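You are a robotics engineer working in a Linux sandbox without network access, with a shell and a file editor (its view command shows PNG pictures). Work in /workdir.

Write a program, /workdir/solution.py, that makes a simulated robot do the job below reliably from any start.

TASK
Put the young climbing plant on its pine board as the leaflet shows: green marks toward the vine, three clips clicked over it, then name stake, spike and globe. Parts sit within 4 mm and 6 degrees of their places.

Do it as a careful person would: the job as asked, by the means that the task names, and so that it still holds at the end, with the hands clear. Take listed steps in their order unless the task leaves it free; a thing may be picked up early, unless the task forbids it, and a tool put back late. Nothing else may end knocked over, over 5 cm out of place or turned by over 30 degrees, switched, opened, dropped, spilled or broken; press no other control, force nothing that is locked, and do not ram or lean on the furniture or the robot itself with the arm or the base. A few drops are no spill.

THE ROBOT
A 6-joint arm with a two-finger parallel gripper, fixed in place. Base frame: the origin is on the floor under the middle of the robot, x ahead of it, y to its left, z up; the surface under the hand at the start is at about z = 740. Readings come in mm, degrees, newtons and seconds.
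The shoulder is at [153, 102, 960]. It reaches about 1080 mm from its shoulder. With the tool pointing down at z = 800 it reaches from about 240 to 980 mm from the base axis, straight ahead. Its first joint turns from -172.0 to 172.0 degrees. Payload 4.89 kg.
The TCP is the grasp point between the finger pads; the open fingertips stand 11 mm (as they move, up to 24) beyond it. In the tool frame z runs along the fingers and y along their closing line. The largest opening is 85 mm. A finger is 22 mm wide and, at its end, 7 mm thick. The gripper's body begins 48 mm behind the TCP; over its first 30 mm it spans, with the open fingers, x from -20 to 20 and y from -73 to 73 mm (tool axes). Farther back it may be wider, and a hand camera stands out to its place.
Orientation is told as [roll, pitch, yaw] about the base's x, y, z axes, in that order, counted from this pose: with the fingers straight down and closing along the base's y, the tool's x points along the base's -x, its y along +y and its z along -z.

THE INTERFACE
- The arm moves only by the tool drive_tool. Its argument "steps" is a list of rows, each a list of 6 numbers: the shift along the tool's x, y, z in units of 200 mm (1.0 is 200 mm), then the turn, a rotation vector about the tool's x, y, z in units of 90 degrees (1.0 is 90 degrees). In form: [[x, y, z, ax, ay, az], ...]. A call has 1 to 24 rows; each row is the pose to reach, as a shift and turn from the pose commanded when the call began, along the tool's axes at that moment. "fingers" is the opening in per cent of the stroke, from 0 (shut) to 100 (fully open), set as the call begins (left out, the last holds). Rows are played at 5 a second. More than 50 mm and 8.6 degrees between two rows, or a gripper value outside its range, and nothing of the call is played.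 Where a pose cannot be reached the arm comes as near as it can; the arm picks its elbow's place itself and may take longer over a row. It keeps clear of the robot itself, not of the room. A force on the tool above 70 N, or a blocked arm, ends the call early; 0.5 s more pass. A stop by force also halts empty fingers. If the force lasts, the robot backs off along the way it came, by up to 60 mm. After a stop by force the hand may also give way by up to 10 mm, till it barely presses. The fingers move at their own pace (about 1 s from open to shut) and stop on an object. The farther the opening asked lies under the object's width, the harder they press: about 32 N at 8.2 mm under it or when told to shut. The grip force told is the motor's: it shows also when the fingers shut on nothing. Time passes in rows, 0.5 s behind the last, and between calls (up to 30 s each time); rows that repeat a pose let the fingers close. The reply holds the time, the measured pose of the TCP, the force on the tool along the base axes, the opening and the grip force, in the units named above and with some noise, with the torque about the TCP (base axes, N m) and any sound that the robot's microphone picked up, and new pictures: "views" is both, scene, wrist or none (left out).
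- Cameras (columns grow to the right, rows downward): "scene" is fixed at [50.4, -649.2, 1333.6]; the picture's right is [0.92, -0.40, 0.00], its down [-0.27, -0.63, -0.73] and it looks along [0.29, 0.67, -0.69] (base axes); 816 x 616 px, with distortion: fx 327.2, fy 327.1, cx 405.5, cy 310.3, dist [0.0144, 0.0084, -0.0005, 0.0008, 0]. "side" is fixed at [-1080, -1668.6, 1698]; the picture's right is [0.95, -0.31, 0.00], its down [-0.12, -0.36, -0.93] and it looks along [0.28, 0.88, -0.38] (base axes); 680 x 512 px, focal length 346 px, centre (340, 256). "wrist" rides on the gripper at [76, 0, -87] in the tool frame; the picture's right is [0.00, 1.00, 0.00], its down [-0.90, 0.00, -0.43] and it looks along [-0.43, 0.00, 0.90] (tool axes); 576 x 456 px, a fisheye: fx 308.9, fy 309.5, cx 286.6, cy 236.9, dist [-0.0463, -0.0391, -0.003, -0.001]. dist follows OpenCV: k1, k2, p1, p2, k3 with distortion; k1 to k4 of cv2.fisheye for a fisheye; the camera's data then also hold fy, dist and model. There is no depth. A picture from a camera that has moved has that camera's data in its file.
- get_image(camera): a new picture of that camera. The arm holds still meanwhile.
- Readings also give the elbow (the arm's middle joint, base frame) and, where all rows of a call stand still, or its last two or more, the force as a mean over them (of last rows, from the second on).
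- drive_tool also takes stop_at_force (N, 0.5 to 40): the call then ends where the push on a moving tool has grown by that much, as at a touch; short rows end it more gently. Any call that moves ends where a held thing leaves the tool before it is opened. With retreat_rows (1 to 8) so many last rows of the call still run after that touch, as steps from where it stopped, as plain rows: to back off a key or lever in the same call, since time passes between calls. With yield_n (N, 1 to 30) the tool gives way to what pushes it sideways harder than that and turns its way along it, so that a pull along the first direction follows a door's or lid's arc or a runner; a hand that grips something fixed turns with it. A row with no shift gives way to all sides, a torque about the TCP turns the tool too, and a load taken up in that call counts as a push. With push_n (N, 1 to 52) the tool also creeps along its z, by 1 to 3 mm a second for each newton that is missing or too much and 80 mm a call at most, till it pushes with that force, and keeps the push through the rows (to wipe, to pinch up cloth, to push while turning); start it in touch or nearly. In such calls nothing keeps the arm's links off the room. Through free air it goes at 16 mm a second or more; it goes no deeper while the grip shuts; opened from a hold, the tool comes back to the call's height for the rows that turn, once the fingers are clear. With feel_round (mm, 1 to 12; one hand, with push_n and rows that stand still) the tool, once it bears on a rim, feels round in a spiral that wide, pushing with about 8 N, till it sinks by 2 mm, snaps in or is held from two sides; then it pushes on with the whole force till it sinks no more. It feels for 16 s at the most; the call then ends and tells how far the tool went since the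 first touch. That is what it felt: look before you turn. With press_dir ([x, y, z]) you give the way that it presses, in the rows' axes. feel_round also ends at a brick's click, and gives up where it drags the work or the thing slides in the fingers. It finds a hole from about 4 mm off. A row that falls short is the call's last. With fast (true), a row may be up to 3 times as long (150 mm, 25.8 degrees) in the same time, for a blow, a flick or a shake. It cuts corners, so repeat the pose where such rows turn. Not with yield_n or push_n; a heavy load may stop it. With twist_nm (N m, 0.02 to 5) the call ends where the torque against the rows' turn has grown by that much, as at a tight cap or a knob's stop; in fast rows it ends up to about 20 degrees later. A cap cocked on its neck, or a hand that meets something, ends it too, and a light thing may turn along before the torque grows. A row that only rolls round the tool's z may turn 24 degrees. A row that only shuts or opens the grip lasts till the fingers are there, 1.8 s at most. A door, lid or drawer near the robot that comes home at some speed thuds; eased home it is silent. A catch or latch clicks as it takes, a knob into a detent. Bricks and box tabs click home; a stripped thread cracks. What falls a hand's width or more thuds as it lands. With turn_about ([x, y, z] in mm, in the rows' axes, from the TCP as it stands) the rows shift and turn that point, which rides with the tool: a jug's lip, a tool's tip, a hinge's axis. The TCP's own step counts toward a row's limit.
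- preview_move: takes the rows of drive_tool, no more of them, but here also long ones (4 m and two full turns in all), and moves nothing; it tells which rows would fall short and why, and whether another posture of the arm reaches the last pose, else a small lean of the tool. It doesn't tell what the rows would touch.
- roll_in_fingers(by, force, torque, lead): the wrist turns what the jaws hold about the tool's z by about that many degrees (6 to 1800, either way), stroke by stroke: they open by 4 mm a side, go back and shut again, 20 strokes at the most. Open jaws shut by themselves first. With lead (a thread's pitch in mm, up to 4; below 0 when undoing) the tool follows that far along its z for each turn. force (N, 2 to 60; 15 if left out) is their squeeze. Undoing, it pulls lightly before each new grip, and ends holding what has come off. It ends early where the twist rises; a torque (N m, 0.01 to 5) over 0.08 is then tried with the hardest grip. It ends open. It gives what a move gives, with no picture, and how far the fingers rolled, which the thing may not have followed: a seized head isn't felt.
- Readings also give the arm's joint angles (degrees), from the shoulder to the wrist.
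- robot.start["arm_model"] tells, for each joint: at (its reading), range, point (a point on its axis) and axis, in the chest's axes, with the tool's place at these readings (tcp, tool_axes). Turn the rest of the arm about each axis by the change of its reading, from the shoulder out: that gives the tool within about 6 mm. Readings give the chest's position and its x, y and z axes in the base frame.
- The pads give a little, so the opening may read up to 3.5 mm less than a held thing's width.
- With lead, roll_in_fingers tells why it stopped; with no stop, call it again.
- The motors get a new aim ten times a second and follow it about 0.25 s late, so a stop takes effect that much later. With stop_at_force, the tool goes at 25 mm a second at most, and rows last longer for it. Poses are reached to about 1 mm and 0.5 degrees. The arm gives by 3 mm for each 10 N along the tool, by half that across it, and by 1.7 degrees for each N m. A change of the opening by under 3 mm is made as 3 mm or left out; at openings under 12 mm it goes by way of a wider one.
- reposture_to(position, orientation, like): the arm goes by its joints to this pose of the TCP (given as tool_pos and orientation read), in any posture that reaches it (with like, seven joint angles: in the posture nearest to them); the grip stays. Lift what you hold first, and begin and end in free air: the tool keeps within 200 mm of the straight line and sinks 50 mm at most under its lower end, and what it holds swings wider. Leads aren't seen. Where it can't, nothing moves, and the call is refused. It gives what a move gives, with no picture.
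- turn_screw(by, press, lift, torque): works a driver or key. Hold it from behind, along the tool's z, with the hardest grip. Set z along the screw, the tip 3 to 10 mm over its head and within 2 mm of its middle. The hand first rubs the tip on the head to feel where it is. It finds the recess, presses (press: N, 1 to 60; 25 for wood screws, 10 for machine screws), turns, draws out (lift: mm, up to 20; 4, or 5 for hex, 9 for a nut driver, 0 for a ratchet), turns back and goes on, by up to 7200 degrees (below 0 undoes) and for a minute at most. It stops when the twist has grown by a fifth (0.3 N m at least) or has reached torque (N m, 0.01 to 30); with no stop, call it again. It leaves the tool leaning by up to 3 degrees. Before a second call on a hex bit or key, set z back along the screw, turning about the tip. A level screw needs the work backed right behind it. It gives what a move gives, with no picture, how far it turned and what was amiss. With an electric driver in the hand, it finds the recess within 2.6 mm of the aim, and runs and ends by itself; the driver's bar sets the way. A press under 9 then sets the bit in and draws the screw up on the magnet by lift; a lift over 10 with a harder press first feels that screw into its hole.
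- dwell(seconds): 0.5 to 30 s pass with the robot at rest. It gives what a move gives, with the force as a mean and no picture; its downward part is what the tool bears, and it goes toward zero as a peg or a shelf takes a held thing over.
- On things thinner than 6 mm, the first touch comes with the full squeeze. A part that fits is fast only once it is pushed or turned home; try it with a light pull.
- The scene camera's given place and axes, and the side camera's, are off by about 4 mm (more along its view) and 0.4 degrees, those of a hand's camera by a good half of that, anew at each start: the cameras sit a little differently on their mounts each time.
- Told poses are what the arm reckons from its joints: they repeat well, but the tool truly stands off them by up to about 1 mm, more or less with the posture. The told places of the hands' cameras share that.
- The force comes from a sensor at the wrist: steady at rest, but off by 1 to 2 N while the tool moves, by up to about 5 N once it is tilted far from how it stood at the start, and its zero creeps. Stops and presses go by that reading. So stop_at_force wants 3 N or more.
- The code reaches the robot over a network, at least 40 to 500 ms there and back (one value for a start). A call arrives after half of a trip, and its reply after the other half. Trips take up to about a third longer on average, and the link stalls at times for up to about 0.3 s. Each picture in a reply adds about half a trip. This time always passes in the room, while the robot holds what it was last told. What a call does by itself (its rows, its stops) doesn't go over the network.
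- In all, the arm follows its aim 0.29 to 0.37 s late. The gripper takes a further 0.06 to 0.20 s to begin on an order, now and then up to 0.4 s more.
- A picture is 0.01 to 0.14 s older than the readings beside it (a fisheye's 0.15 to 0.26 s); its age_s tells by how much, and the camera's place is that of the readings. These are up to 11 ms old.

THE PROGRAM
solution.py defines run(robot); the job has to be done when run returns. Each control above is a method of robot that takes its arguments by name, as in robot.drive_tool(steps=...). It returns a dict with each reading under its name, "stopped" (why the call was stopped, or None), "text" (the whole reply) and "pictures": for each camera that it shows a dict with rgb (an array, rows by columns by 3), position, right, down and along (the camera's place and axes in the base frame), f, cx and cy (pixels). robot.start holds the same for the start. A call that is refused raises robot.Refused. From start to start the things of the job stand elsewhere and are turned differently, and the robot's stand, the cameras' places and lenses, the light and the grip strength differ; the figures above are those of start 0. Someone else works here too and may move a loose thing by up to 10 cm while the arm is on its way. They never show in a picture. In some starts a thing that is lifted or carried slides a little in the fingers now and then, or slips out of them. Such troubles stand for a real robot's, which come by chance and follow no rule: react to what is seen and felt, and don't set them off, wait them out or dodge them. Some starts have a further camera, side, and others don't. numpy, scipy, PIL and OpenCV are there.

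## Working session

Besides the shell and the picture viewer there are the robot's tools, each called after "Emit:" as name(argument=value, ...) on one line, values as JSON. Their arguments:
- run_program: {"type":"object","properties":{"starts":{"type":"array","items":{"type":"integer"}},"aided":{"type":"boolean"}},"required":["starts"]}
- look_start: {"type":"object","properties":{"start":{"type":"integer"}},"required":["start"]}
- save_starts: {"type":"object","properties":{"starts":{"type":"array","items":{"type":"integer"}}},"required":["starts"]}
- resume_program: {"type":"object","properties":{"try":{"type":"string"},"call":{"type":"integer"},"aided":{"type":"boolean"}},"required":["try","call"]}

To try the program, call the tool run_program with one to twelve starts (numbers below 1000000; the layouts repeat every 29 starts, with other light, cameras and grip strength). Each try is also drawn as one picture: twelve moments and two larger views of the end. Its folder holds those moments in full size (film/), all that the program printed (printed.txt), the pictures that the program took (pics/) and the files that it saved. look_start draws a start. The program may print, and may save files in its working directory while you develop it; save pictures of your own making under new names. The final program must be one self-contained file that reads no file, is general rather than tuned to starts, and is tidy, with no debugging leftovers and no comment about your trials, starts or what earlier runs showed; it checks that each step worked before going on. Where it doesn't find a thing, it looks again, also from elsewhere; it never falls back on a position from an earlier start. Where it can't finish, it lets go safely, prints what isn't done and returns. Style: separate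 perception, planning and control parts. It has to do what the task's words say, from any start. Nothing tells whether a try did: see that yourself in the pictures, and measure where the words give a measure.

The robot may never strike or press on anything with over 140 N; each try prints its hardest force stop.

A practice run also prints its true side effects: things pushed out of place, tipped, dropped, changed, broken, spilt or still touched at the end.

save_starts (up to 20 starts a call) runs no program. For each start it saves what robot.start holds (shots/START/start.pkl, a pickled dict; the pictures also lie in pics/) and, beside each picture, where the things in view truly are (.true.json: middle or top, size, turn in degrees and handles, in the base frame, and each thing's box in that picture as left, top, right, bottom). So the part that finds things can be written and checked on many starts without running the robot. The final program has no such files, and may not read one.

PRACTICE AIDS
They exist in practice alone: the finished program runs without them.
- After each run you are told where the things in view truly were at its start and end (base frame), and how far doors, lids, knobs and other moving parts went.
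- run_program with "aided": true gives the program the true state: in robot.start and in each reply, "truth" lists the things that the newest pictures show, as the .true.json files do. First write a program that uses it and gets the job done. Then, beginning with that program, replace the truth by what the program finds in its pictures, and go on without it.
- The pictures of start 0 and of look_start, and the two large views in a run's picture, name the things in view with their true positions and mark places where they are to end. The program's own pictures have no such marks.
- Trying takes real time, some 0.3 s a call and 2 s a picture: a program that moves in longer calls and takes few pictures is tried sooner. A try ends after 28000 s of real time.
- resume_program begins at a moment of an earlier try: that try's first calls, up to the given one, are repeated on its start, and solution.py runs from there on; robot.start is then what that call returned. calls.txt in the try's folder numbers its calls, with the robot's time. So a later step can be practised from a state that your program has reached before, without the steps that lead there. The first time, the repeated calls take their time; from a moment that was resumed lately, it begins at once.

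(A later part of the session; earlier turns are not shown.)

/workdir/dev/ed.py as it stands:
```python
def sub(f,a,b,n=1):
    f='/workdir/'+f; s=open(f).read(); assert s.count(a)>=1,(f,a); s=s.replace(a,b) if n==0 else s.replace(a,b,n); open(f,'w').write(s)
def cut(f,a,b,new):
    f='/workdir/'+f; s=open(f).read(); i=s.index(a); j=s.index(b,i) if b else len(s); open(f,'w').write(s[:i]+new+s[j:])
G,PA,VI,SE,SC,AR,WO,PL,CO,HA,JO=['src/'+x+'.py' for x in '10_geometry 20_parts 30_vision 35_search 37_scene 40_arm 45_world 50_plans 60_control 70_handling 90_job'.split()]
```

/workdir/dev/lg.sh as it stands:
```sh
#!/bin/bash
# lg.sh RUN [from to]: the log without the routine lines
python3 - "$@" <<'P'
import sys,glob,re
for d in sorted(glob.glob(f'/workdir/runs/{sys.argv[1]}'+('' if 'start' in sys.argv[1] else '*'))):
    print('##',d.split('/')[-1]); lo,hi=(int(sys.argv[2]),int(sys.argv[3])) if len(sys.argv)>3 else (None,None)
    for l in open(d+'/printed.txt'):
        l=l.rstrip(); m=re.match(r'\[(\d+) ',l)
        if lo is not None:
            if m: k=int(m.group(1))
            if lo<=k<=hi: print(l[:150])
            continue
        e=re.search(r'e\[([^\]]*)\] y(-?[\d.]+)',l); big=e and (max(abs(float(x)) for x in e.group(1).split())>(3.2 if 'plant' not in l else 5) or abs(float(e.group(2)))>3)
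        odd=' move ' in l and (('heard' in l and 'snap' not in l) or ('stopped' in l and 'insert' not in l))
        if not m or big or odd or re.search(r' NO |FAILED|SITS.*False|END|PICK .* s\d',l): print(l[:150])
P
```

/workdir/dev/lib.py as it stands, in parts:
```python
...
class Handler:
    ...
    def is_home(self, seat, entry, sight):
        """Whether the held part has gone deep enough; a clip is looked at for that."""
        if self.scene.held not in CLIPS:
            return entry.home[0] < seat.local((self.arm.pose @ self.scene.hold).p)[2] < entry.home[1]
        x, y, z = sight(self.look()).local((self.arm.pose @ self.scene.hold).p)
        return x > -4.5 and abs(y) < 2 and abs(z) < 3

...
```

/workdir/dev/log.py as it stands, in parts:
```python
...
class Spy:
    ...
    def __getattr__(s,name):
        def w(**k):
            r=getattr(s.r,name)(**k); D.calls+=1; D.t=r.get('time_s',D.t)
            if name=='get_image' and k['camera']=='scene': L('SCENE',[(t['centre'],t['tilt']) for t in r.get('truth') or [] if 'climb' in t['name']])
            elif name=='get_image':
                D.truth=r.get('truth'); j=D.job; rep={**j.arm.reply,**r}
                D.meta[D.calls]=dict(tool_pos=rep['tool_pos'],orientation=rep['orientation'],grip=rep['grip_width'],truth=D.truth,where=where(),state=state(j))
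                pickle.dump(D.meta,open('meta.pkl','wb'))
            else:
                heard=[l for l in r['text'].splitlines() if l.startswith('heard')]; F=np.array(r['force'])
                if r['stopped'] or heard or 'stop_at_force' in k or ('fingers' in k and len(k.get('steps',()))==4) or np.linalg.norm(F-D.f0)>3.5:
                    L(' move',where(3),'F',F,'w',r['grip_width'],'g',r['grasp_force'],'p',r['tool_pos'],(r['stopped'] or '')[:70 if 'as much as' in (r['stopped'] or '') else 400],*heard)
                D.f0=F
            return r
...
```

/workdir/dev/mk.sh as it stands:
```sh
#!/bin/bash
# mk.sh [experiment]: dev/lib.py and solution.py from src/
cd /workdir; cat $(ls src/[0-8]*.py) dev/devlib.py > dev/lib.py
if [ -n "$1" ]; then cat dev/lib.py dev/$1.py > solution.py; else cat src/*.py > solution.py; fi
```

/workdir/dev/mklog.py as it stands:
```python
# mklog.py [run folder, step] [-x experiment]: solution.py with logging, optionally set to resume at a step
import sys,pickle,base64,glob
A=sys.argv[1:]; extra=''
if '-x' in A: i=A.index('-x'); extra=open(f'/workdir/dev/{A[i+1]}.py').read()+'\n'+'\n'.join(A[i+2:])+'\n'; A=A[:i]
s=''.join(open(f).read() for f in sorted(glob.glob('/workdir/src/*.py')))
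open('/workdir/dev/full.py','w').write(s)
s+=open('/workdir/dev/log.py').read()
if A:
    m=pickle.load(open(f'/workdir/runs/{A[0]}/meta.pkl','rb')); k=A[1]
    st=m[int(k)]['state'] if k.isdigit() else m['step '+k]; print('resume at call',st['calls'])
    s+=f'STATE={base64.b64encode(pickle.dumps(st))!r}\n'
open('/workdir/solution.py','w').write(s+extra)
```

```bash
cd /workdir; bash dev/lg.sh 083 | grep -v "track globe\|track spike\|END\|find_bench" | cut -c1-150 | sed -n '/083_start129/,$p' | head -80
```

```text
## 083_start129
[31 82s] PICK clip 2 s42 tilt 0 room 4
[52 127s] PICK clip 3 s1 tilt 0 room 12
[186 345s]  move line<put_down<set_aside F [-1.5  1.4  1. ] w 12.2 g 29.1 p [799.4, -323.5, 777.1] stopped in row 9: the force on the tool changed by 
clip 1: the clip 1 does not go in
[272 506s] track clip 2 ok 0.91/87 e[ 2.4  5.1 -2.3] y0.9 t87/89 sits<seat
[320 607s] track clip 3 ok 0.95/80 e[ 1.4  4.1 -2.1] y0.1 t88/90 sits<seat
[337 654s] PICK stake s28 tilt 0 room 14
[350 683s] weigh stake 1.0/107 e[ 0.8  0.8 -0.5] y23.4 t59/59 d [ 0.1 -0.  -0.2  0.2  0.2 -1.1] put_down<set_aside
[359 701s] track stake ok 0.85/168 e[-4.7  7.3 15.3] y-43.0 t69/90 look_closely<locate
[361 706s] track stake ok 0.67/162 e[1.1 4.  2. ] y-41.0 t82/90 look_closely<locate
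[367 716s] track stake ok 0.99/130 e[-0.2  0.5 -0.3] y53.7 t90/90 locate<take
[370 723s] track stake ok 0.9/172 e[ 0.1  0.5 -0.6] y56.3 t90/90 pick<pick
[377 734s] weigh stake 0.89/228 e[ 0.3 -0.3 -0.8] y14.9 t92/90 d [-1.1 -0.3  0.2 -0.2  2.1 -0.8] pick<pick
[379 743s]  move travel<look_at<look_closely F [-3.5 -0.9  1.1] w 40.3 g 0.0 p [808.6, -229.0, 955.7] stopped in row 11: the held thing left the tool;
stake: it slipped out of the fingers
[395 774s] find stake ok 1.0/37 e[-0.2 -1.   0. ] y-15.4 t90/90 refind<search
[399 786s] track stake ok 0.94/173 e[ 0.3 -0.6 -0.1] y8.6 t91/90 look_closely<locate
[402 792s] track stake ok 0.95/174 e[ 0.1 -0.1 -0.1] y18.6 t91/90 pick<pick
[407 800s] weigh stake 0.9/226 e[-0.1  0.6 -0.6] y-63.9 t90/90 d [ 1.3 -0.1 -1.5  0.2 -0.7 -0.4] pick<pick
[408 806s]  move travel<seat F [-5.3 -0.7  1.1] w 40.0 g 0.1 p [713.5, -203.1, 903.7] stopped in row 20: the held thing left the tool; the commanded p
stake: it slipped out of the fingers
[423 828s] find stake ok 0.97/115 e[-0.1 -0.4 -0.2] y-6.8 t90/90 refind<search
[425 834s] track stake ok 0.98/174 e[ 0.7 -0.1 -0.1] y-32.6 t91/90 look_closely<locate
[427 838s] track stake ok 0.98/173 e[ 0.5 -0.3 -0.3] y-15.6 t90/90 look_closely<locate
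[430 843s] track stake ok 0.99/174 e[-0.2  0.1 -0.3] y-56.3 t90/90 pick<pick
[437 854s] weigh stake 0.9/228 e[-1.2  0.4 -1. ] y-49.4 t90/90 d [ 0.8  1.1  0.1  1.  -0.  -0.2] pick<pick
[438 859s]  move travel<look_at<look_closely F [-2.6 -0.7  0.9] w 38.4 g 0.1 p [795.0, -230.9, 941.7] stopped in row 21: the held thing left the tool;
stake: it slipped out of the fingers
[453 885s] find stake ok 0.91/114 e[-0.4 -1.3 -0.1] y83.0 t90/90 refind<search
[455 893s] track stake ok 0.98/118 e[-0.3 -0.6 -0.1] y-50.8 t90/90 look_closely<locate
[457 896s] track stake ok 0.96/175 e[ 0.2 -0.4 -0.1] y-26.9 t90/90 look_closely<locate
[457 896s] PICK stake s12 tilt 0 room 22
[460 902s] track stake ok 0.93/186 e[ 0.5 -0.2 -0.1] y-18.0 t91/90 pick<pick
[467 911s] weigh stake 0.95/126 e[ 0.5  1.1 -0.6] y4.2 t91/90 d [ 0.2  0.2  0.   0.2  0.5 -0.1] pick<pick
[470 919s] weigh stake 0.68/122 e[ 0.3 -0.2 -0.9] y-85.9 t90/89 d [ 0.2  0.2  0.   0.2  0.5 -0.1] put_down<set_aside
[480 934s] track stake ok 0.97/172 e[-0.1  0.2 -0. ] y31.9 t91/90 look_closely<locate
[483 940s] track stake ok 0.99/172 e[-0.6  0.8  0.1] y53.9 t90/90 pick<pick
[490 950s] weigh stake 0.87/227 e[-0.4  0.4 -0.3] y19.4 t92/90 d [-0.8 -0.1 -0.1  0.1  1.8 -0.3] pick<pick
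[512 985s] track pot NO 0.57/213 e[-0.1 -0.5 -0.3] y0.8 t0/0 sits<seat

## 083_start130
[29 73s] PICK clip 1 s1 tilt 0 room 21
[50 115s] PICK clip 3 s1 tilt 0 room 31
[317 628s] find spike NO 0.87/127  refind<locate
[317 628s] FALLEN spike NO 0.87/127  refind<locate
[317 628s] PICK spike s6 tilt 0 room 50

## 083_start131
[30 73s] PICK clip 1 s1 tilt 0 room 27
[65 143s] weigh board 0.89/121 e[-1.   1.5 -0.8] y3.6 t90/90 d [ 0.2  0.4 -0.5 -0.   0.  -1.3] insert<seat
[69 147s] weigh board 0.89/122 e[-0.6  1.5 -1.1] y3.7 t90/90 d [ 0.2  0.4 -0.5 -0.   0.  -1.3] insert<seat
[159 324s] PICK clip 2 s0 tilt 0 room 25
[225 453s] PICK clip 3 s1 tilt 0 room 24
[335 656s]  move line<pick<pick F [ 0.4  0.9 -1. ] w 24.0 g 0.1 p [787.4, -84.6, 889.3] stopped in row 7: the held thing left the tool; the commanded 
spike: it slipped out of the fingers
spike: the arm was held up
[359 718s] PICK spike s2 tilt 0 room 11
[377 754s]  move line<put_down<set_aside F [0.  0.5 2.4] w 28.5 g 13.4 p [689.9, -146.6, 783.5] stopped in row 8: the force on the tool changed by as 

## 083_start132
[42 109s] PICK clip 1 s15 tilt 0 room 14
[63 152s] PICK clip 2 s0 tilt 0 room 48
[140 310s] track clip 1 NO 0.07/178 e[ 92.1 -24.2  -0.7] y-2.6 t90/90 pick<pick
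[140 310s] PICK FAILED
[143 318s] track clip 1 NO 0.0/164 e[ 92.1 -24.2  -0.7] y-2.6 t90/90 look_closely<locate

## 083_start133
[32 88s] PICK clip 1 s30 tilt 0 room 13
[144 319s] track clip 1 ok 0.78/99 e[-1.2 -0.4  0.3] y3.6 t89/89 click<fit_clip
clip 2: the clip 2 does not go in
[223 502s] track clip 2 ok 0.95/137 e[3.7 1.6 0.9] y0.5 t88/89 click<fit_clip
[234 531s] track clip 3 ok 0.95/126 e[-0.  -0.3 -3.7] y-1.0 t75/72 look_closely<locate
[314 696s] track stake ok 0.82/114 e[ 1.5 -0.8 -0.5] y-5.1 t6/3 sits<seat

## 083_start134
[29 74s] PICK clip 1 s27 tilt 0 room 17
[48 108s] PICK clip 2 s0 tilt 0 room 23
[68 144s] PICK clip 3 s0 tilt 0 room 54
```

```bash
cd /workdir; cat v/t43.py; python3 v/t43.py 083 078 063 2>&1 | tail -30 | cut -c1-170; bash dev/lg.sh 083_start133 160 185 | cut -c1-140; bash dev/lg.sh 083_start131 333 360 | cut -c1-170
```

```text
import sys; sys.path.insert(0,'/workdir/dev')
from vt import *
ok=[]
for d in sorted(sum((glob.glob(f'/workdir/runs/{r}_*') for r in sys.argv[1:]),[])):
    r=Run(d.split('/')[-1]); first=True; prev=None
    for i,k in enumerate(r.keys[:-1]):
        m=r.meta[k]; st=m['state']
        if st['held'] not in CLIPS or not m['truth'] or 'is_home' not in m['where']: continue
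        def rel(k):
            m=r.meta[k]; s=r.after(k); held=m['state']['held']
            tool=Pose(m['tool_pos'],Rotation.from_euler('xyz',m['orientation'],degrees=True).as_matrix()@TOOL_DOWN)
            hold=s.hold if s.held else up(m['state']['hold'])
            P=tool@hold; T=[t for t in m['truth'] if 'clip' in t['name']]; B=[t for t in m['truth'] if 'pine' in t['name']]
            if not T or not B: return None
            t=min(T,key=lambda t:np.linalg.norm(P.p-t['centre'])); b=B[0]
            bp=Pose(b['centre'],s.poses['board'].R)@Pose((0,0,-200)); seat=seat_of(held,{'board':bp,'pot':None}); est=seat_of(held,s.poses).local(P.p)
            return seat.local(t['centre']),est,90-t['tilt'],wrap(t['yaw']-b['yaw'])
        a=rel(k); p=rel(r.keys[i-1])
        if a is None or p is None: continue
        good=r.meta[r.keys[i+1]]['state']['held'] is None
        if good: ok.append(np.r_[a[0],a[0]-a[1],p[0]-p[1],a[2]])
        else: print(d.split('/')[-1],st['held'],k,'true',a[0].round(1),'est',a[1].round(1),'pitch',a[2],'yaw',round(a[3],1),'| before err',(p[0]-p[1]).round(1),'pitch',p[2])
ok=np.array(ok); print(len(ok),'true rel, err at home, err before, pitch'); print(ok.mean(0)); print(ok.std(0)); print(ok.min(0)); print(ok.max(0))
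078_start119 clip 1 190 true [-12.2   0.8  -0.5] est [-9.2  0.1 -3.2] pitch -9 yaw 0.0 | before err [-3.1  0.2  2.7] pitch -3
078_start119 clip 1 212 true [-14.6  -0.6   3.7] est [-9.8  0.   0.6] pitch -10 yaw 0.0 | before err [-3.2 -0.5  3.1] pitch -9
078_start119 clip 1 234 true [-13.1  -0.3   2.5] est [-10.3  -0.2  -1.1] pitch -10 yaw 1.0 | before err [-4.4 -0.3  2. ] pitch -10
078_start119 clip 1 256 true [-14.6   0.4   3.7] est [-9.6  0.1  0.4] pitch -9 yaw 0.0 | before err [-3.2 -0.2  3. ] pitch -10
078_start119 clip 1 278 true [-14.2   0.3   2.5] est [-10.5   0.7  -0.8] pitch -10 yaw 0.0 | before err [-4.4  0.5  2.2] pitch -9
078_start119 clip 1 305 true [-14.2   0.4   2.5] est [-10.4   0.7  -0.2] pitch -9 yaw 0.0 | before err [-3.1 -0.2  3.1] pitch -9
078_start119 clip 1 324 true [-14.1  -0.3   3.5] est [-10.3  -0.1   0.4] pitch -9 yaw 0.0 | before err [-4.3 -0.   2.2] pitch -9
078_start119 clip 1 344 true [-12.8   0.    3.3] est [-10.5   0.8   0.2] pitch -9 yaw 0.0 | before err [-3.9  0.1  2.5] pitch -9
078_start119 clip 1 364 true [-11.8   0.2   0.4] est [-6.4 -0.1 -0.5] pitch -10 yaw 0.0 | before err [-3.3  0.   2.8] pitch -9
078_start119 clip 1 386 true [-15.5   0.8   3.7] est [-9.5  0.1  1.6] pitch -10 yaw -1.0 | before err [-3.6  0.2  2.7] pitch -10
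078_start119 clip 1 408 true [-14.5   0.5   2.7] est [-9.   0.1  0.1] pitch -10 yaw 0.0 | before err [-3.7 -0.   3.8] pitch -10
078_start119 clip 1 430 true [-12.9   0.    0.4] est [-9.2  1.1 -2.3] pitch -11 yaw 0.0 | before err [-2.9  0.5  2.8] pitch -10
078_start119 clip 1 459 true [-13.1  -0.2   3.5] est [-9.6  0.3  0.2] pitch -10 yaw 0.0 | before err [-2.9 -0.4  3.2] pitch -10
078_start119 clip 1 481 true [-12.6   1.    1.2] est [-6.4  0.1 -1.1] pitch -11 yaw 0.0 | before err [-3.5 -0.4  2.8] pitch -10
078_start119 clip 1 503 true [-13.6   5.5   2. ] est [-7.4  6.1 -0.1] pitch -11 yaw -8.0 | before err [-3.1  0.8  3.6] pitch -11
078_start119 clip 1 525 true [-12.    0.8   2.4] est [-7.3  0.9 -0.6] pitch -11 yaw -1.0 | before err [-3.9  0.7  3.8] pitch -11
078_start119 clip 1 547 true [-12.8  -0.    2.1] est [-7.8  0.8 -1.3] pitch -11 yaw -1.0 | before err [-4.2 -0.   3. ] pitch -11
078_start119 clip 1 569 true [-12.3  -0.    1.4] est [-7.1  0.6 -1.5] pitch -12 yaw -1.0 | before err [-3.6  0.   2.8] pitch -11
078_start119 clip 1 591 true [-13.5   0.2   2.4] est [-8.2  1.1 -1. ] pitch -11 yaw -1.0 | before err [-4.1  0.1  3.5] pitch -12
078_start119 clip 1 620 true [-12.2  -0.2   3.2] est [-8.2  1.  -0.2] pitch -11 yaw -3.0 | before err [-3.8 -0.4  3. ] pitch -12
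083_start125 clip 3 320 true [-0.7 -0.1 -0.3] est [-4.5  0.2 -0.3] pitch -1 yaw 1.0 | before err [3.2 0.  0.5] pitch 0
083_start125 clip 3 342 true [-0.6 -0.2  0.7] est [-4.8  0.2  0.3] pitch -1 yaw 1.0 | before err [ 3.  -0.2 -0.2] pitch -1
083_start129 clip 1 153 true [-12.9  -7.3  -2.1] est [-10.3  -6.7  -1.3] pitch 4 yaw 11.0 | before err [-0.1  0.6 -1.2] pitch 4
083_start129 clip 1 173 true [-8.1  0.3 -0.2] est [-8.3 -0.   1.1] pitch 4 yaw 1.0 | before err [ 1.  -0.6 -1.4] pitch 3
083_start130 clip 1 153 true [-2.5 -0.4 -0.9] est [-4.8  0.3 -0.8] pitch 0 yaw 0.0 | before err [ 3.1  0.2 -0. ] pitch 0
104 true rel, err at home, err before, pitch
[-1.53  0.01  0.06  0.65 -0.24  0.34  0.99 -0.23  0.03 -0.15]
[0.6  0.45 0.43 0.89 0.44 0.49 1.   0.57 0.56 0.86]
[-2.75 -0.92 -0.95 -1.48 -1.18 -0.95 -1.79 -1.84 -1.69 -3.  ]
[-0.27  1.15  0.97  3.09  0.87  1.53  3.29  1.02  1.13  3.  ]
## 083_start133
[162 367s]  move line<pick<pick F [-0.2 -0.7  0.5] w 25.6 g 0.1 p [241.1, 553.3, 776.2]
[163 369s]  move grip<pick<pick F [-0.4 -0.7  0.7] w 12.0 g 31.6 p [241.0, 553.3, 776.2]
[165 372s] weigh clip 2 0/0 e[ 0.8 -0.5 -0.6] y0.1 t90/90 d [-0.   0.  -0.8  0.   0.   0. ] pick<pick
[168 386s] weigh clip 2 0/0 e[ 0.6 -0.2  0.3] y-0.2 t82/82 d [ 0.   0.  -5.1  0.   6.9  0. ] insert<seat
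[168 386s] track pot ok 0.91/163 e[-0.9  0.3  1. ] y0.7 t0/0 sight_seat<insert
[168 386s] track board ok 0.86/53 e[0.3 0.2 0. ] y0.6 t90/89 sight_seat<insert
[172 391s] weigh clip 2 0/0 e[ 1.4 -0.1 -0.1] y0.3 t90/91 d [ 0.   0.  -5.2  0.   7.2  0. ] insert<seat
[172 391s] track pot ok 0.88/196 e[-1.4  0.6  0.5] y0.6 t0/0 sight_seat<insert
[172 391s] track board ok 0.87/56 e[-0.7  0.7 -0.7] y0.5 t90/89 sight_seat<insert
[175 399s] weigh clip 2 0/0 e[-1.4 -1.1  0.8] y0.4 t89/90 d [-0.   0.  -4.7  0.   6.3  0. ] put_down<set_aside
[179 406s]  move line<put_down<set_aside F [-0.4 -1.4  3.5] w 12.0 g 31.7 p [478.0, 289.9, 778.5]
[180 408s]  move grip<release<put_down F [ 0.9 -0.4  0.9] w 25.9 g 0.1 p [478.0, 290.0, 777.7]
clip 2: the clip 2 does not go in
[183 419s]  move travel<look_at<look_closely F [ 0.6 -0.6 -1.4] w 85.2 g 0.0 p [526.2, 499.2, 937.4]
[184 419s] track spike ok 1.0/63 e[-0.9  1.1  0.1] y0.0 t0/0 follow<look_at
[184 419s] track pot ok 0.89/183 e[-1.  -0.4  0.7] y0.5 t0/0 look_closely<locate
## 083_start131
[333 653s]  move line<pick<pick F [ 0.9  0.4 -0.4] w 48.0 g 0.0 p [787.7, -84.8, 832.2]
[334 655s]  move grip<pick<pick F [ 0.9  0.3 -0.5] w 29.1 g 15.7 p [787.7, -84.9, 832.3]
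[335 656s]  move line<pick<pick F [ 0.4  0.9 -1. ] w 24.0 g 0.1 p [787.4, -84.6, 889.3] stopped in row 7: the held thing left the tool; the commanded 
spike: it slipped out of the fingers
[336 658s]  move grip<get_clear_of_dropped<recover F [ 0.4  1.  -1. ] w 38.1 g 0.1 p [787.5, -84.6, 889.4]
[351 691s] find spike ok 0.96/58 e[-1.5 -0.8  0.1] y0.0 t79/79 refind<search
spike: the arm was held up
[355 711s] track pot ok 0.84/149 e[-1.1  1.3  0.4] y-0.4 t0/0 look_closely<locate
[357 715s] track pot ok 0.95/108 e[-0.8  0.7  0.6] y-0.5 t0/0 look_closely<locate
[359 718s] track spike ok 0.94/107 e[-1.3 -0.5  0.4] y0.0 t79/79 look_closely<locate
[359 718s] PICK spike s2 tilt 0 room 11
[360 722s]  move grip<travel<pick F [0.  0.2 0.2] w 48.0 g 0.1 p [814.0, -120.0, 863.5]
```

```bash
cd /workdir; cat > /tmp/e.py <<'E'
from ed import *
sub(HA,'return x > -4.5 and','return x > -6 and')
sub('dev/log.py',"heard=[l for l in r['text'].splitlines() if l.startswith('heard')]","heard=[l[:260] for l in r['text'].splitlines() if l.startswith(('heard','out of reach'))]; heard+=[r['joint angles']] if any('out of' in h for h in heard) and 'joint angles' in r else []")
E
cd dev; PYTHONPATH=. python3 /tmp/e.py; cd ..; bash dev/mk.sh; bash dev/lg.sh 083_start129 325 520 | cut -c1-190 | grep -v "track pot\|follow" | head -90; python3 dev/mklog.py 083_start131 351 -x e50 "ORDER=['spike']"
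```

```text
## 083_start129
[327 623s]  move line<squeeze<click F [ 1.8  4.2 -3.7] w 64.0 g 0.1 p [806.8, -91.3, 1066.2]
[328 625s]  move grip<squeeze<click F [ 1.8  4.4 -4.1] w 54.1 g 5.2 p [806.8, -91.2, 1066.3]
[329 632s]  move grip<squeeze<click F [ 2.2  4.4 -3.8] w 53.1 g 14.3 p [806.9, -91.0, 1066.5]
[330 638s]  move grip<squeeze<click F [ 2.9  5.4 -0.9] w 51.8 g 24.8 p [807.0, -91.0, 1067.5]  heard: snap
[331 640s]  move grip<squeeze<click F [ 2.1  3.8 -3.7] w 64.3 g 0.0 p [806.7, -91.4, 1066.3]
[332 642s] ===== stake cpu 71
[333 649s]  move travel<look_at<look_closely F [ 0.1  2.1 -0.5] w 85.1 g 0.1 p [897.3, -441.6, 947.9]
[334 651s]  move travel<look_at<look_closely F [-0.8  2.   1. ] w 85.1 g 0.1 p [876.9, -447.6, 874.1]
[335 651s] track stake ok 0.92/142 e[ 0.3 -0.8 -1.9] y1.4 t5/7 look_closely<locate
[337 654s] track stake ok 0.98/147 e[-0.6 -0.9 -0.9] y1.6 t6/7 look_closely<locate
[337 654s] PICK stake s28 tilt 0 room 14
[338 658s]  move grip<travel<pick F [-2.4  1.1  0.6] w 24.3 g 0.1 p [875.3, -476.8, 862.5]
[339 663s]  move travel<pick<pick F [ 1.  3. -1.] w 24.3 g 0.0 p [868.5, -415.1, 894.1]
[340 663s] track stake ok 0.94/104 e[-0.4 -0.8 -1.2] y0.8 t5/7 pick<pick
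[344 669s]  move line<pick<pick F [ 0.7  2.6 -0.6] w 24.3 g 0.0 p [894.1, -433.0, 841.7]
[345 671s]  move grip<pick<pick F [ 1.6  3.5 -0.7] w 2.6 g 23.6 p [894.3, -432.7, 841.7]
[347 674s] weigh stake 0.91/144 e[ 0.2  0.1 -1.2] y-0.3 t6/6 d [ 0.  0.  0.  0. -0.  0.] pick<pick
[348 682s]  move travel<put_down<set_aside F [-4.3 -1.1  1.4] w 2.6 g 22.7 p [751.3, -321.0, 849.9]
[350 683s] weigh stake 1.0/107 e[ 0.8  0.8 -0.5] y23.4 t59/59 d [ 0.1 -0.  -0.2  0.2  0.2 -1.1] put_down<set_aside
[354 689s]  move line<put_down<set_aside F [-5.4 -2.4  2.6] w 2.6 g 23.1 p [737.1, -314.4, 801.7]
[355 691s]  move grip<release<put_down F [-4.5 -1.8  0.6] w 16.6 g 0.1 p [737.2, -314.4, 801.6]
[357 699s]  move travel<look_at<look_closely F [-0.5  0.1 -0.1] w 84.8 g 0.1 p [742.2, -280.5, 845.1]
[358 701s]  move travel<look_at<look_closely F [ 0.2  0.8 -0.1] w 84.8 g 0.1 p [731.2, -262.3, 855.9]
[359 701s] track stake ok 0.85/168 e[-4.7  7.3 15.3] y-43.0 t69/90 look_closely<locate
[361 706s] track stake ok 0.67/162 e[1.1 4.  2. ] y-41.0 t82/90 look_closely<locate
[367 716s] track stake ok 0.99/130 e[-0.2  0.5 -0.3] y53.7 t90/90 locate<take
[367 716s] PICK stake 9 tilt 0 room 57
[368 721s]  move grip<travel<pick F [ 0.8  0.8 -0.6] w 54.1 g 0.0 p [735.6, -240.4, 890.2]
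[370 723s] track stake ok 0.9/172 e[ 0.1  0.5 -0.6] y56.3 t90/90 pick<pick
[374 730s]  move line<pick<pick F [-1.8  1.   2. ] w 54.1 g 0.5 p [726.4, -302.5, 771.3]
[375 732s]  move grip<pick<pick F [-1.  -0.3  4.9] w 46.1 g 27.6 p [726.1, -302.4, 772.8]
[376 734s]  move line<pick<pick F [-1.9  0.7  0.8] w 46.1 g 26.6 p [726.1, -302.0, 830.4]
[377 734s] weigh stake 0.89/228 e[ 0.3 -0.3 -0.8] y14.9 t92/90 d [-1.1 -0.3  0.2 -0.2  2.1 -0.8] pick<pick
[379 743s]  move travel<look_at<look_closely F [-3.5 -0.9  1.1] w 40.3 g 0.0 p [808.6, -229.0, 955.7] stopped in row 11: the held thing left the tool;
stake: it slipped out of the fingers
[380 745s]  move grip<get_clear_of_dropped<recover F [-3.3 -1.   0.7] w 53.1 g 0.1 p [808.7, -229.2, 955.4]
[381 748s]  move travel<look_at<survey F [-0.5  1.1  0.6] w 85.1 g 0.0 p [827.3, -350.5, 1100.2]
[394 774s]  move travel<look_at<look_round F [ 0.8  3.2 -1.6] w 85.1 g 0.2 p [633.7, -101.2, 842.2]
[395 774s] find stake ok 1.0/37 e[-0.2 -1.   0. ] y-15.4 t90/90 refind<search
[397 782s] track stake ok 0.96/175 e[ 0.3 -0.5 -0. ] y-0.4 t91/90 look_closely<locate
[399 786s] track stake ok 0.94/173 e[ 0.3 -0.6 -0.1] y8.6 t91/90 look_closely<locate
[399 786s] PICK stake 9 tilt 0 room 60
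[400 789s]  move grip<travel<pick F [-0.7  1.5  0.5] w 54.4 g 0.0 p [694.4, -331.9, 827.5]
[402 792s] track stake ok 0.95/174 e[ 0.1 -0.1 -0.1] y18.6 t91/90 pick<pick
[404 796s]  move line<pick<pick F [-0.9 -1.5  2.3] w 54.4 g 0.1 p [737.1, -343.4, 771.2]
[405 798s]  move grip<pick<pick F [ 0.5 -0.6  4.6] w 46.1 g 27.3 p [738.1, -342.9, 772.5]
[406 800s]  move line<pick<pick F [-1.4 -0.6  0.9] w 46.1 g 27.0 p [736.9, -343.5, 830.7]
[407 800s] weigh stake 0.9/226 e[-0.1  0.6 -0.6] y-63.9 t90/90 d [ 1.3 -0.1 -1.5  0.2 -0.7 -0.4] pick<pick
[408 806s]  move travel<seat F [-5.3 -0.7  1.1] w 40.0 g 0.1 p [713.5, -203.1, 903.7] stopped in row 20: the held thing left the tool; the commanded p
stake: it slipped out of the fingers
[409 808s]  move grip<get_clear_of_dropped<recover F [-5.2 -1.2  1.3] w 53.1 g 0.1 p [713.5, -203.2, 903.8]
[410 810s]  move travel<look_at<survey F [-0.7  1.2  0. ] w 85.1 g 0.0 p [826.9, -350.6, 1100.8]
[423 828s] find stake ok 0.97/115 e[-0.1 -0.4 -0.2] y-6.8 t90/90 refind<search
[425 834s] track stake ok 0.98/174 e[ 0.7 -0.1 -0.1] y-32.6 t91/90 look_closely<locate
[427 838s] track stake ok 0.98/173 e[ 0.5 -0.3 -0.3] y-15.6 t90/90 look_closely<locate
[427 838s] PICK stake 9 tilt 0 room 28
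[428 840s]  move grip<travel<pick F [-1.6  1.3  0.6] w 54.1 g 0.1 p [607.6, -241.9, 827.1]
[430 843s] track stake ok 0.99/174 e[-0.2  0.1 -0.3] y-56.3 t90/90 pick<pick
[434 849s]  move line<pick<pick F [ 0.3  0.6 -0.4] w 54.1 g 0.2 p [659.7, -237.7, 771.6]
[435 851s]  move grip<pick<pick F [-0.7 -1.   1.9] w 46.1 g 23.8 p [660.0, -238.2, 773.1]
[437 854s] weigh stake 0.9/228 e[-1.2  0.4 -1. ] y-49.4 t90/90 d [ 0.8  1.1  0.1  1.  -0.  -0.2] pick<pick
[438 859s]  move travel<look_at<look_closely F [-2.6 -0.7  0.9] w 38.4 g 0.1 p [795.0, -230.9, 941.7] stopped in row 21: the held thing left the tool;
stake: it slipped out of the fingers
[439 861s]  move grip<get_clear_of_dropped<recover F [-2.7 -0.5  0.6] w 53.1 g 0.2 p [794.9, -230.8, 942.0]
[452 885s]  move travel<look_at<look_round F [ 0.3  3.6 -1.6] w 85.1 g 0.1 p [661.6, -135.8, 834.9]
[453 885s] find stake ok 0.91/114 e[-0.4 -1.3 -0.1] y83.0 t90/90 refind<search
[455 893s] track stake ok 0.98/118 e[-0.3 -0.6 -0.1] y-50.8 t90/90 look_closely<locate
[457 896s] track stake ok 0.96/175 e[ 0.2 -0.4 -0.1] y-26.9 t90/90 look_closely<locate
[457 896s] PICK stake s12 tilt 0 room 22
[458 900s]  move grip<travel<pick F [-1.7  0.6  0.4] w 20.5 g 0.1 p [748.3, -248.7, 827.8]
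[460 902s] track stake ok 0.93/186 e[ 0.5 -0.2 -0.1] y-18.0 t91/90 pick<pick
[464 908s]  move line<pick<pick F [-3.8  0.5  2.9] w 20.5 g 0.0 p [784.7, -232.3, 775.0]
[465 910s]  move grip<pick<pick F [-3.2  0.   3.9] w 12.2 g 28.4 p [784.8, -232.5, 775.1]
[467 911s] weigh stake 0.95/126 e[ 0.5  1.1 -0.6] y4.2 t91/90 d [ 0.2  0.2  0.   0.2  0.5 -0.1] pick<pick
[468 917s]  move travel<put_down<set_aside F [ 0.4  2.9 -1.7] w 12.2 g 28.9 p [708.8, -315.3, 810.7]
[470 919s] weigh stake 0.68/122 e[ 0.3 -0.2 -0.9] y-85.9 t90/89 d [ 0.2  0.2  0.   0.2  0.5 -0.1] put_down<set_aside
[474 925s]  move line<put_down<set_aside F [ 1.   2.9 -0.6] w 12.2 g 28.6 p [700.1, -277.1, 776.1]
[475 927s]  move grip<release<put_down F [ 1.3  3.  -1.4] w 26.2 g 0.1 p [700.0, -277.2, 776.2]
[478 931s] track stake ok 0.98/174 e[-0.1  0.2 -0. ] y0.8 t91/90 look_closely<locate
[480 934s] track stake ok 0.97/172 e[-0.1  0.2 -0. ] y31.9 t91/90 look_closely<locate
[480 934s] PICK stake 9 tilt 0 room 60
[481 936s]  move grip<travel<pick F [-1.7  1.9  0.3] w 54.4 g 0.1 p [664.0, -285.0, 827.3]
[483 940s] track stake ok 0.99/172 e[-0.6  0.8  0.1] y53.9 t90/90 pick<pick
[487 946s]  move line<pick<pick F [-2.1  0.5  2. ] w 54.4 g 0.6 p [710.2, -291.1, 771.2]
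[488 948s]  move grip<pick<pick F [-0.5  0.3  4.4] w 46.1 g 24.6 p [710.9, -291.4, 772.9]
[489 950s]  move line<pick<pick F [-1.4 -0.4 -0.3] w 46.1 g 24.3 p [710.5, -290.4, 831.0]
[490 950s] weigh stake 0.87/227 e[-0.4  0.4 -0.3] y19.4 t92/90 d [-0.8 -0.1 -0.1  0.1  1.8 -0.3] pick<pick
[492 956s] weigh stake 0.84/227 e[-0.4 -0.2 -0.3] y-0.4 t42/40 d [-0.8 -0.1 -0.1  0.1  1.8 -0.3] look_at<look_closely
[494 959s] weigh stake 0.84/226 e[ 0.5  0.2 -0. ] y-1.0 t42/40 d [-0.8 -0.1 -0.1  0.1  1.8 -0.3] look_at<look_closely
resume at call 351
```

```bash
cd /workdir; for d in runs/0{40,52,53,54,57,63,78,83}_*; do o=$(grep -E "PICK (stake|spike|globe)|^(stake|spike|globe):|FORCED DROP (stake|spike|globe)" $d/printed.txt | sed -E 's/\[[^]]*\] //; s/ tilt [0-9]+ room/ r/; s/PICK //; s/it slipped out of the fingers/SLIP/; s/\[.*//' | tr '\n' ';'); echo "${d#runs/} L$(( ${d##*start} % 29 )) $o"; done | cut -c1-220
```

```text
040_start2 L2 stake 1 r 45;spike 0 r 32;globe 0 r 16;
040_start4 L4 
040_start5 L5 stake 0 r 45;spike 0 r 12;globe 0 r 31;
040_start6 L6 stake 1 r 45;spike 0 r 55;globe 0 r 16;
040_start7 L7 
040_start8 L8 stake 1 r 45;spike 0 r 26;globe 0 r 12;
052_start1 L1 
052_start10 L10 stake 1 r 43;spike 0 r 19;spike: SLIP;spike: the spike cannot be grasped where it is;spike: the spike cannot be grasped where it is;spike: the spike cannot be grasped where it is;
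052_start11 L11 stake 1 r 25;spike 0 r 16;globe 0 r 36;
052_start12 L12 stake 4 r 10;spike 0 r 56;globe 0 r 36;
052_start3 L3 stake 1 r 45;spike 0 r 33;spike: SLIP;spike s2 r 60;spike 0 r 21;globe 0 r 36;
052_start4 L4 stake 1 r 46;spike 0 r 33;globe 0 r 37;
052_start7 L7 stake 0 r 44;spike 0 r 58;globe 0 r 15;
052_start9 L9 stake 0 r 40;spike 0 r 60;globe 0 r 13;
053_start13 L13 spike s0 r 20;stake 0 r 45;spike 0 r 15;globe 2 r 23;
053_start14 L14 stake 1 r 45;spike s6 r 52;spike 0 r 20;globe 0 r 35;
053_start15 L15 stake 1 r 45;spike 0 r 14;globe 0 r 28;
053_start16 L16 stake 1 r 45;spike 0 r 18;globe 0 r 33;
053_start17 L17 stake 0 r 45;spike 0 r 21;globe 0 r 14;
053_start18 L18 stake 0 r 45;spike 0 r 19;globe 0 r 16;
053_start19 L19 stake 1 r 45;spike 0 r 14;globe 0 r 23;
053_start20 L20 stake 0 r 46;spike 0 r 37;globe 0 r 26;
054_start21 L21 stake 6 r 43;FORCED DROP stake ;stake: forced;stake s15 r 46;stake s15 r 52;stake s15 r 41;stake: could not find the stake;stake: the stake cannot be grasped where it is;stake: the stake cannot be grasped
054_start22 L22 stake 1 r 46;FORCED DROP stake ;stake: forced;stake: the stake cannot be grasped where it is;stake: the stake cannot be grasped where it is;stake: the stake cannot be grasped where it is;spike 0 r 14;FORC
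054_start23 L23 stake 1 r 45;FORCED DROP stake ;stake: forced;stake s15 r 16;stake 10 r 34;stake 10 r 37;stake 10 r 38;stake 10 r 36;stake s3 r 45;stake 10 r 32;stake: could not pick up the stake;stake 10 r 31;stake: the
054_start24 L24 stake 1 r 11;FORCED DROP stake ;stake: forced;stake: the stake cannot be grasped where it is;stake sr83 r 4;stake sr51 r 11;stake: SLIP;stake: the stake cannot be grasped where it is;spike 0 r 45;FORCED D
057_start25 L25 stake 1 r 45;FORCED DROP stake ;stake: forced;stake 9 r 51;spike 0 r 12;FORCED DROP spike ;spike: forced;spike 0 r 31;globe 0 r 28;
057_start26 L26 stake 0 r 17;FORCED DROP stake ;stake: forced;stake sr15 r 7;stake s4 r 44;stake 9 r 29;stake: the pot is not where it was;spike 0 r 20;FORCED DROP spike ;spike: forced;spike 0 r 19;spike: SLIP;spike s2 r
057_start27 L27 stake 1 r 45;FORCED DROP stake ;stake: forced;stake 9 r 53;stake: the pot is not where it was;stake: the pot is not where it was;stake: the pot is not where it was;spike 0 r 14;FORCED DROP spike ;spike: f
057_start28 L28 stake 1 r 46;FORCED DROP stake ;stake: forced;stake 9 r 50;stake: the pot is not where it was;stake: the pot is not where it was;stake: the pot is not where it was;spike 0 r 45;FORCED DROP spike ;spike: f
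063_start100 L13 stake s28 r 14;stake 9 r 50;spike 0 r 54;globe 2 r 22;
063_start101 L14 stake 1 r 45;spike s6 r 51;spike 0 r 22;globe 0 r 36;
063_start102 L15 stake 1 r 46;spike 0 r 27;globe 0 r 29;
063_start103 L16 stake 1 r 45;spike 0 r 19;globe 0 r 34;
063_start104 L17 stake 0 r 45;spike 0 r 22;globe 0 r 14;
063_start105 L18 stake 0 r 45;spike 0 r 18;globe 0 r 19;
063_start106 L19 stake 1 r 45;spike 0 r 13;globe 0 r 21;
063_start107 L20 stake 0 r 45;spike 0 r 37;globe 0 r 25;
063_start108 L21 stake 7 r 42;spike 0 r 20;globe 0 r 16;
063_start109 L22 stake 1 r 45;spike 0 r 20;globe 0 r 35;
063_start110 L23 stake 1 r 45;spike 0 r 16;globe 0 r 22;
063_start111 L24 stake 1 r 10;spike 0 r 46;globe 0 r 31;
078_start112 L25 stake 1 r 44;spike 0 r 15;globe 0 r 29;
078_start113 L26 
078_start114 L27 stake 1 r 45;spike 0 r 13;globe 0 r 17;
078_start115 L28 stake 1 r 46;spike 0 r 45;globe 0 r 22;
078_start116 L0 stake 0 r 46;spike 0 r 17;globe 0 r 36;
078_start117 L1 stake 1 r 45;spike 0 r 12;globe 0 r 18;
078_start118 L2 stake 1 r 45;spike 0 r 32;globe 0 r 14;
078_start119 L3 
078_start120 L4 stake 1 r 45;spike 0 r 33;globe 0 r 36;
078_start121 L5 stake 1 r 45;spike 0 r 13;globe 0 r 31;
078_start122 L6 stake 1 r 45;spike 0 r 56;globe 0 r 17;
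078_start123 L7 stake 0 r 45;spike 0 r 59;globe 0 r 17;
083_start124 L8 stake 1 r 46;spike 0 r 26;globe 0 r 32;
083_start125 L9 stake 0 r 35;spike 0 r 41;globe 0 r 19;
083_start126 L10 stake 1 r 45;spike 0 r 14;globe 0 r 27;
083_start127 L11 stake 1 r 25;spike 0 r 14;globe 0 r 36;
083_start128 L12 stake 4 r 11;spike 0 r 52;globe 0 r 35;
083_start129 L13 stake s28 r 14;stake 9 r 57;stake: SLIP;stake 9 r 60;stake: SLIP;stake 9 r 28;stake: SLIP;stake s12 r 22;stake 9 r 60;spike 0 r 55;globe 2 r 22;
083_start130 L14 stake 1 r 44;spike s6 r 50;spike 0 r 23;globe 0 r 35;
083_start131 L15 stake 1 r 46;spike 0 r 28;spike: SLIP;spike: the arm was held up;spike s2 r 11;spike 0 r 22;globe 0 r 29;
083_start132 L16 stake 1 r 45;spike 0 r 18;globe 0 r 32;
083_start133 L17 stake 0 r 45;spike 0 r 24;globe 0 r 13;
083_start134 L18 stake 0 r 45;spike 0 r 19;globe 0 r 17;
083_start135 L19 stake 1 r 44;spike 0 r 12;globe 0 r 22;
```

Emit:
resume_program(try="083_start131", call=351, aided=true)

```text
start 131: the program ran to its end; ended at 742 s after 31 calls; force stops 0; side effects: cl spike is still touched; picture: runs/084_start131/film.png
truly, at the start (base frame, mm): filled nursery pot middle [674.0, 45.0, 811.0], turned -149.0 degrees; notched pine board middle [403.0, 49.0, 767.0], turned 45.0 degrees; young climbing plant middle [476.0, 185.0, 918.0], turned -20.0 degrees; white name stake middle [812.0, -334.0, 797.0], turned -45.0 degrees; clay watering spike middle [798.0, -78.0, 788.0], turned -110.0 degrees; blue watering globe middle [847.0, -246.0, 797.0], turned -129.0 degrees; green vine clip middle [753.0, -385.0, 754.0], turned 151.0 degrees; green vine clip middle [764.0, -229.0, 756.0], turned 124.0 degrees; green vine clip middle [877.0, -68.0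, 756.0], turned 87.0 degrees; staking kit board middle [629.0, -21.0, 761.0], turned -45.0 degrees
truly, at the end (base frame, mm): filled nursery pot middle [674.0, 46.0, 811.0], turned 5.0 degrees; notched pine board middle [671.0, 76.0, 979.0], turned 5.0 degrees; young climbing plant middle [674.0, 39.0, 980.0], turned 5.0 degrees; white name stake middle [630.0, 10.0, 868.0], turned 5.0 degrees; clay watering spike middle [792.0, -126.0, 788.0], turned 50.0 degrees; blue watering globe middle [847.0, -246.0, 797.0], turned -129.0 degrees; green vine clip middle [672.0, 63.0, 994.0], turned 5.0 degrees; green vine clip middle [672.0, 63.0, 1064.0], turned 5.0 degrees; green vine clip middle [672.0, 63.0, 924.0], turned 5.0 degrees; staking kit board middle [629.0, -21.0, 761.0], turned -45.0 degrees; staking leaflet middle [1012.0, 31.0, 873.0], turned -39.0 degrees
d spike ok 1.0/46 e[-1.1 -2.6  0.4] y0.0 t79/79 refind<search
[361 706s] track spike ok 0.99/93 e[-1.  -0.8  0.4] y0.0 t79/79 look_closely<locate
[361 706s] PICK spike s2 tilt 0 room 12
[362 710s]  move play2<grip<travel F [0.5 0.4 0.9] w 48.0 g 0.1 p [798.5, -144.7, 859.1] 
[364 714s] track spike ok 0.88/132 e[-0.8  0.   0.1] y0.0 t79/79 pick<pick
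[368 720s]  move play2<line<pick F [0.5 0.8 1.6] w 48.0 g 0.1 p [838.2, -139.9, 781.1] 
[369 722s]  move play2<grip<pick F [0.5 1.1 1.4] w 28.8 g 14.1 p [838.2, -139.9, 781.2] 
[371 725s] weigh spike 0.91/184 e[-2.1  0.9  1.5] y0.0 t79/79 d [-1.1  0.9 -1.3  0.9 -0.3 -0. ] pick<pick
[372 730s]  move play2<travel<set_aside F [ 1.5 -0.5 -3.1] w 28.8 g 13.7 p [776.9, -132.8, 897.0] 
[373 730s] weigh spike 0.97/174 e[ 0.2  0.8 -1.8] y0.0 t2/1 d [ 1.6  0.8 -0.9  0.7 -2.  -0. ] insert<set_aside
[377 734s] weigh spike 0.97/174 e[-0.   0.1 -1.3] y0.0 t0/1 d [ 1.6  0.8 -0.9  0.7 -2.  -0. ] insert<set_aside
[381 740s]  move play2<line<insert F [ 1.   0.3 -2.2] w 28.8 g 14.2 p [778.2, -128.4, 847.4] 
[382 742s]  move play2<line<insert F [ 1.3 -0.3 -1.2] w 28.8 g 13.7 p [778.3, -128.7, 821.9] stopped in row 8: the force on the tool changed by as much as was aske
[382 742s] SHORT time_s: 742.2
tool_pos: [778.3, -128.7, 821.9]
orientation: [-1.0, -68.1, 11.8]
force: [1.3, -0.3, -1.2]
moment: [0.02, -0.22, 0.07]
grip_width: 28.8
grasp_force: 13.7
joint angles: [-33.7, 55.4, 0.0, 108.3, 224.4, 49.6, -20.4]
elbow: [355.0, -187.9, 1201.1]
joints allow a turn about the tool's z of: [190.0, -150.0]
chest position: [0.0, 0.0, 959.9]
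chest axes: [[1.0, 0.0, 0.0], [0.0, 1.0, 0.0], [0.0, 0.0, 1.0]]
stopped in row 8: the force on the tool changed by as much as was asked; the commanded pose now lies on the row's line, as far along as the tool got
[382 742s]    [ 778.  -129.1  843.2] [-33.7  52.4 109.4 222.3  49.5 -21. ] [21.3  0.4] 1
[382 742s]    [ 778.  -129.1  839.2] [-33.7  52.9 109.2 222.6  49.5 -21. ] [17.3  0.4] 1
[382 742s]    [ 778.  -129.1  835.2] [-33.7  53.5 109.  223.   49.5 -21. ] [13.3  0.4] 1
[382 742s]    [ 778.  -129.1  831.2] [-33.7  54.  108.9 223.4  49.5 -21. ] [9.3 0.4] 1
[382 742s]    [ 778.  -129.1  827.2] [-33.7  54.6 108.7 223.7  49.5 -21. ] [5.3 0.4] 2
[382 742s]    [ 778.  -129.1  823.2] [-33.7  55.1 108.5 224.1  49.5 -21. ] [1.4 0.4] -1
[382 742s]    [ 778.  -129.1  819.2] [-33.7  55.7 108.3 224.4  49.5 -21. ] [2.8 0.4] -4
[382 742s]    [ 778.  -129.1  819.2] [-33.7  55.7 108.3 224.4  49.5 -21. ] [2.8 0.4] -4
```

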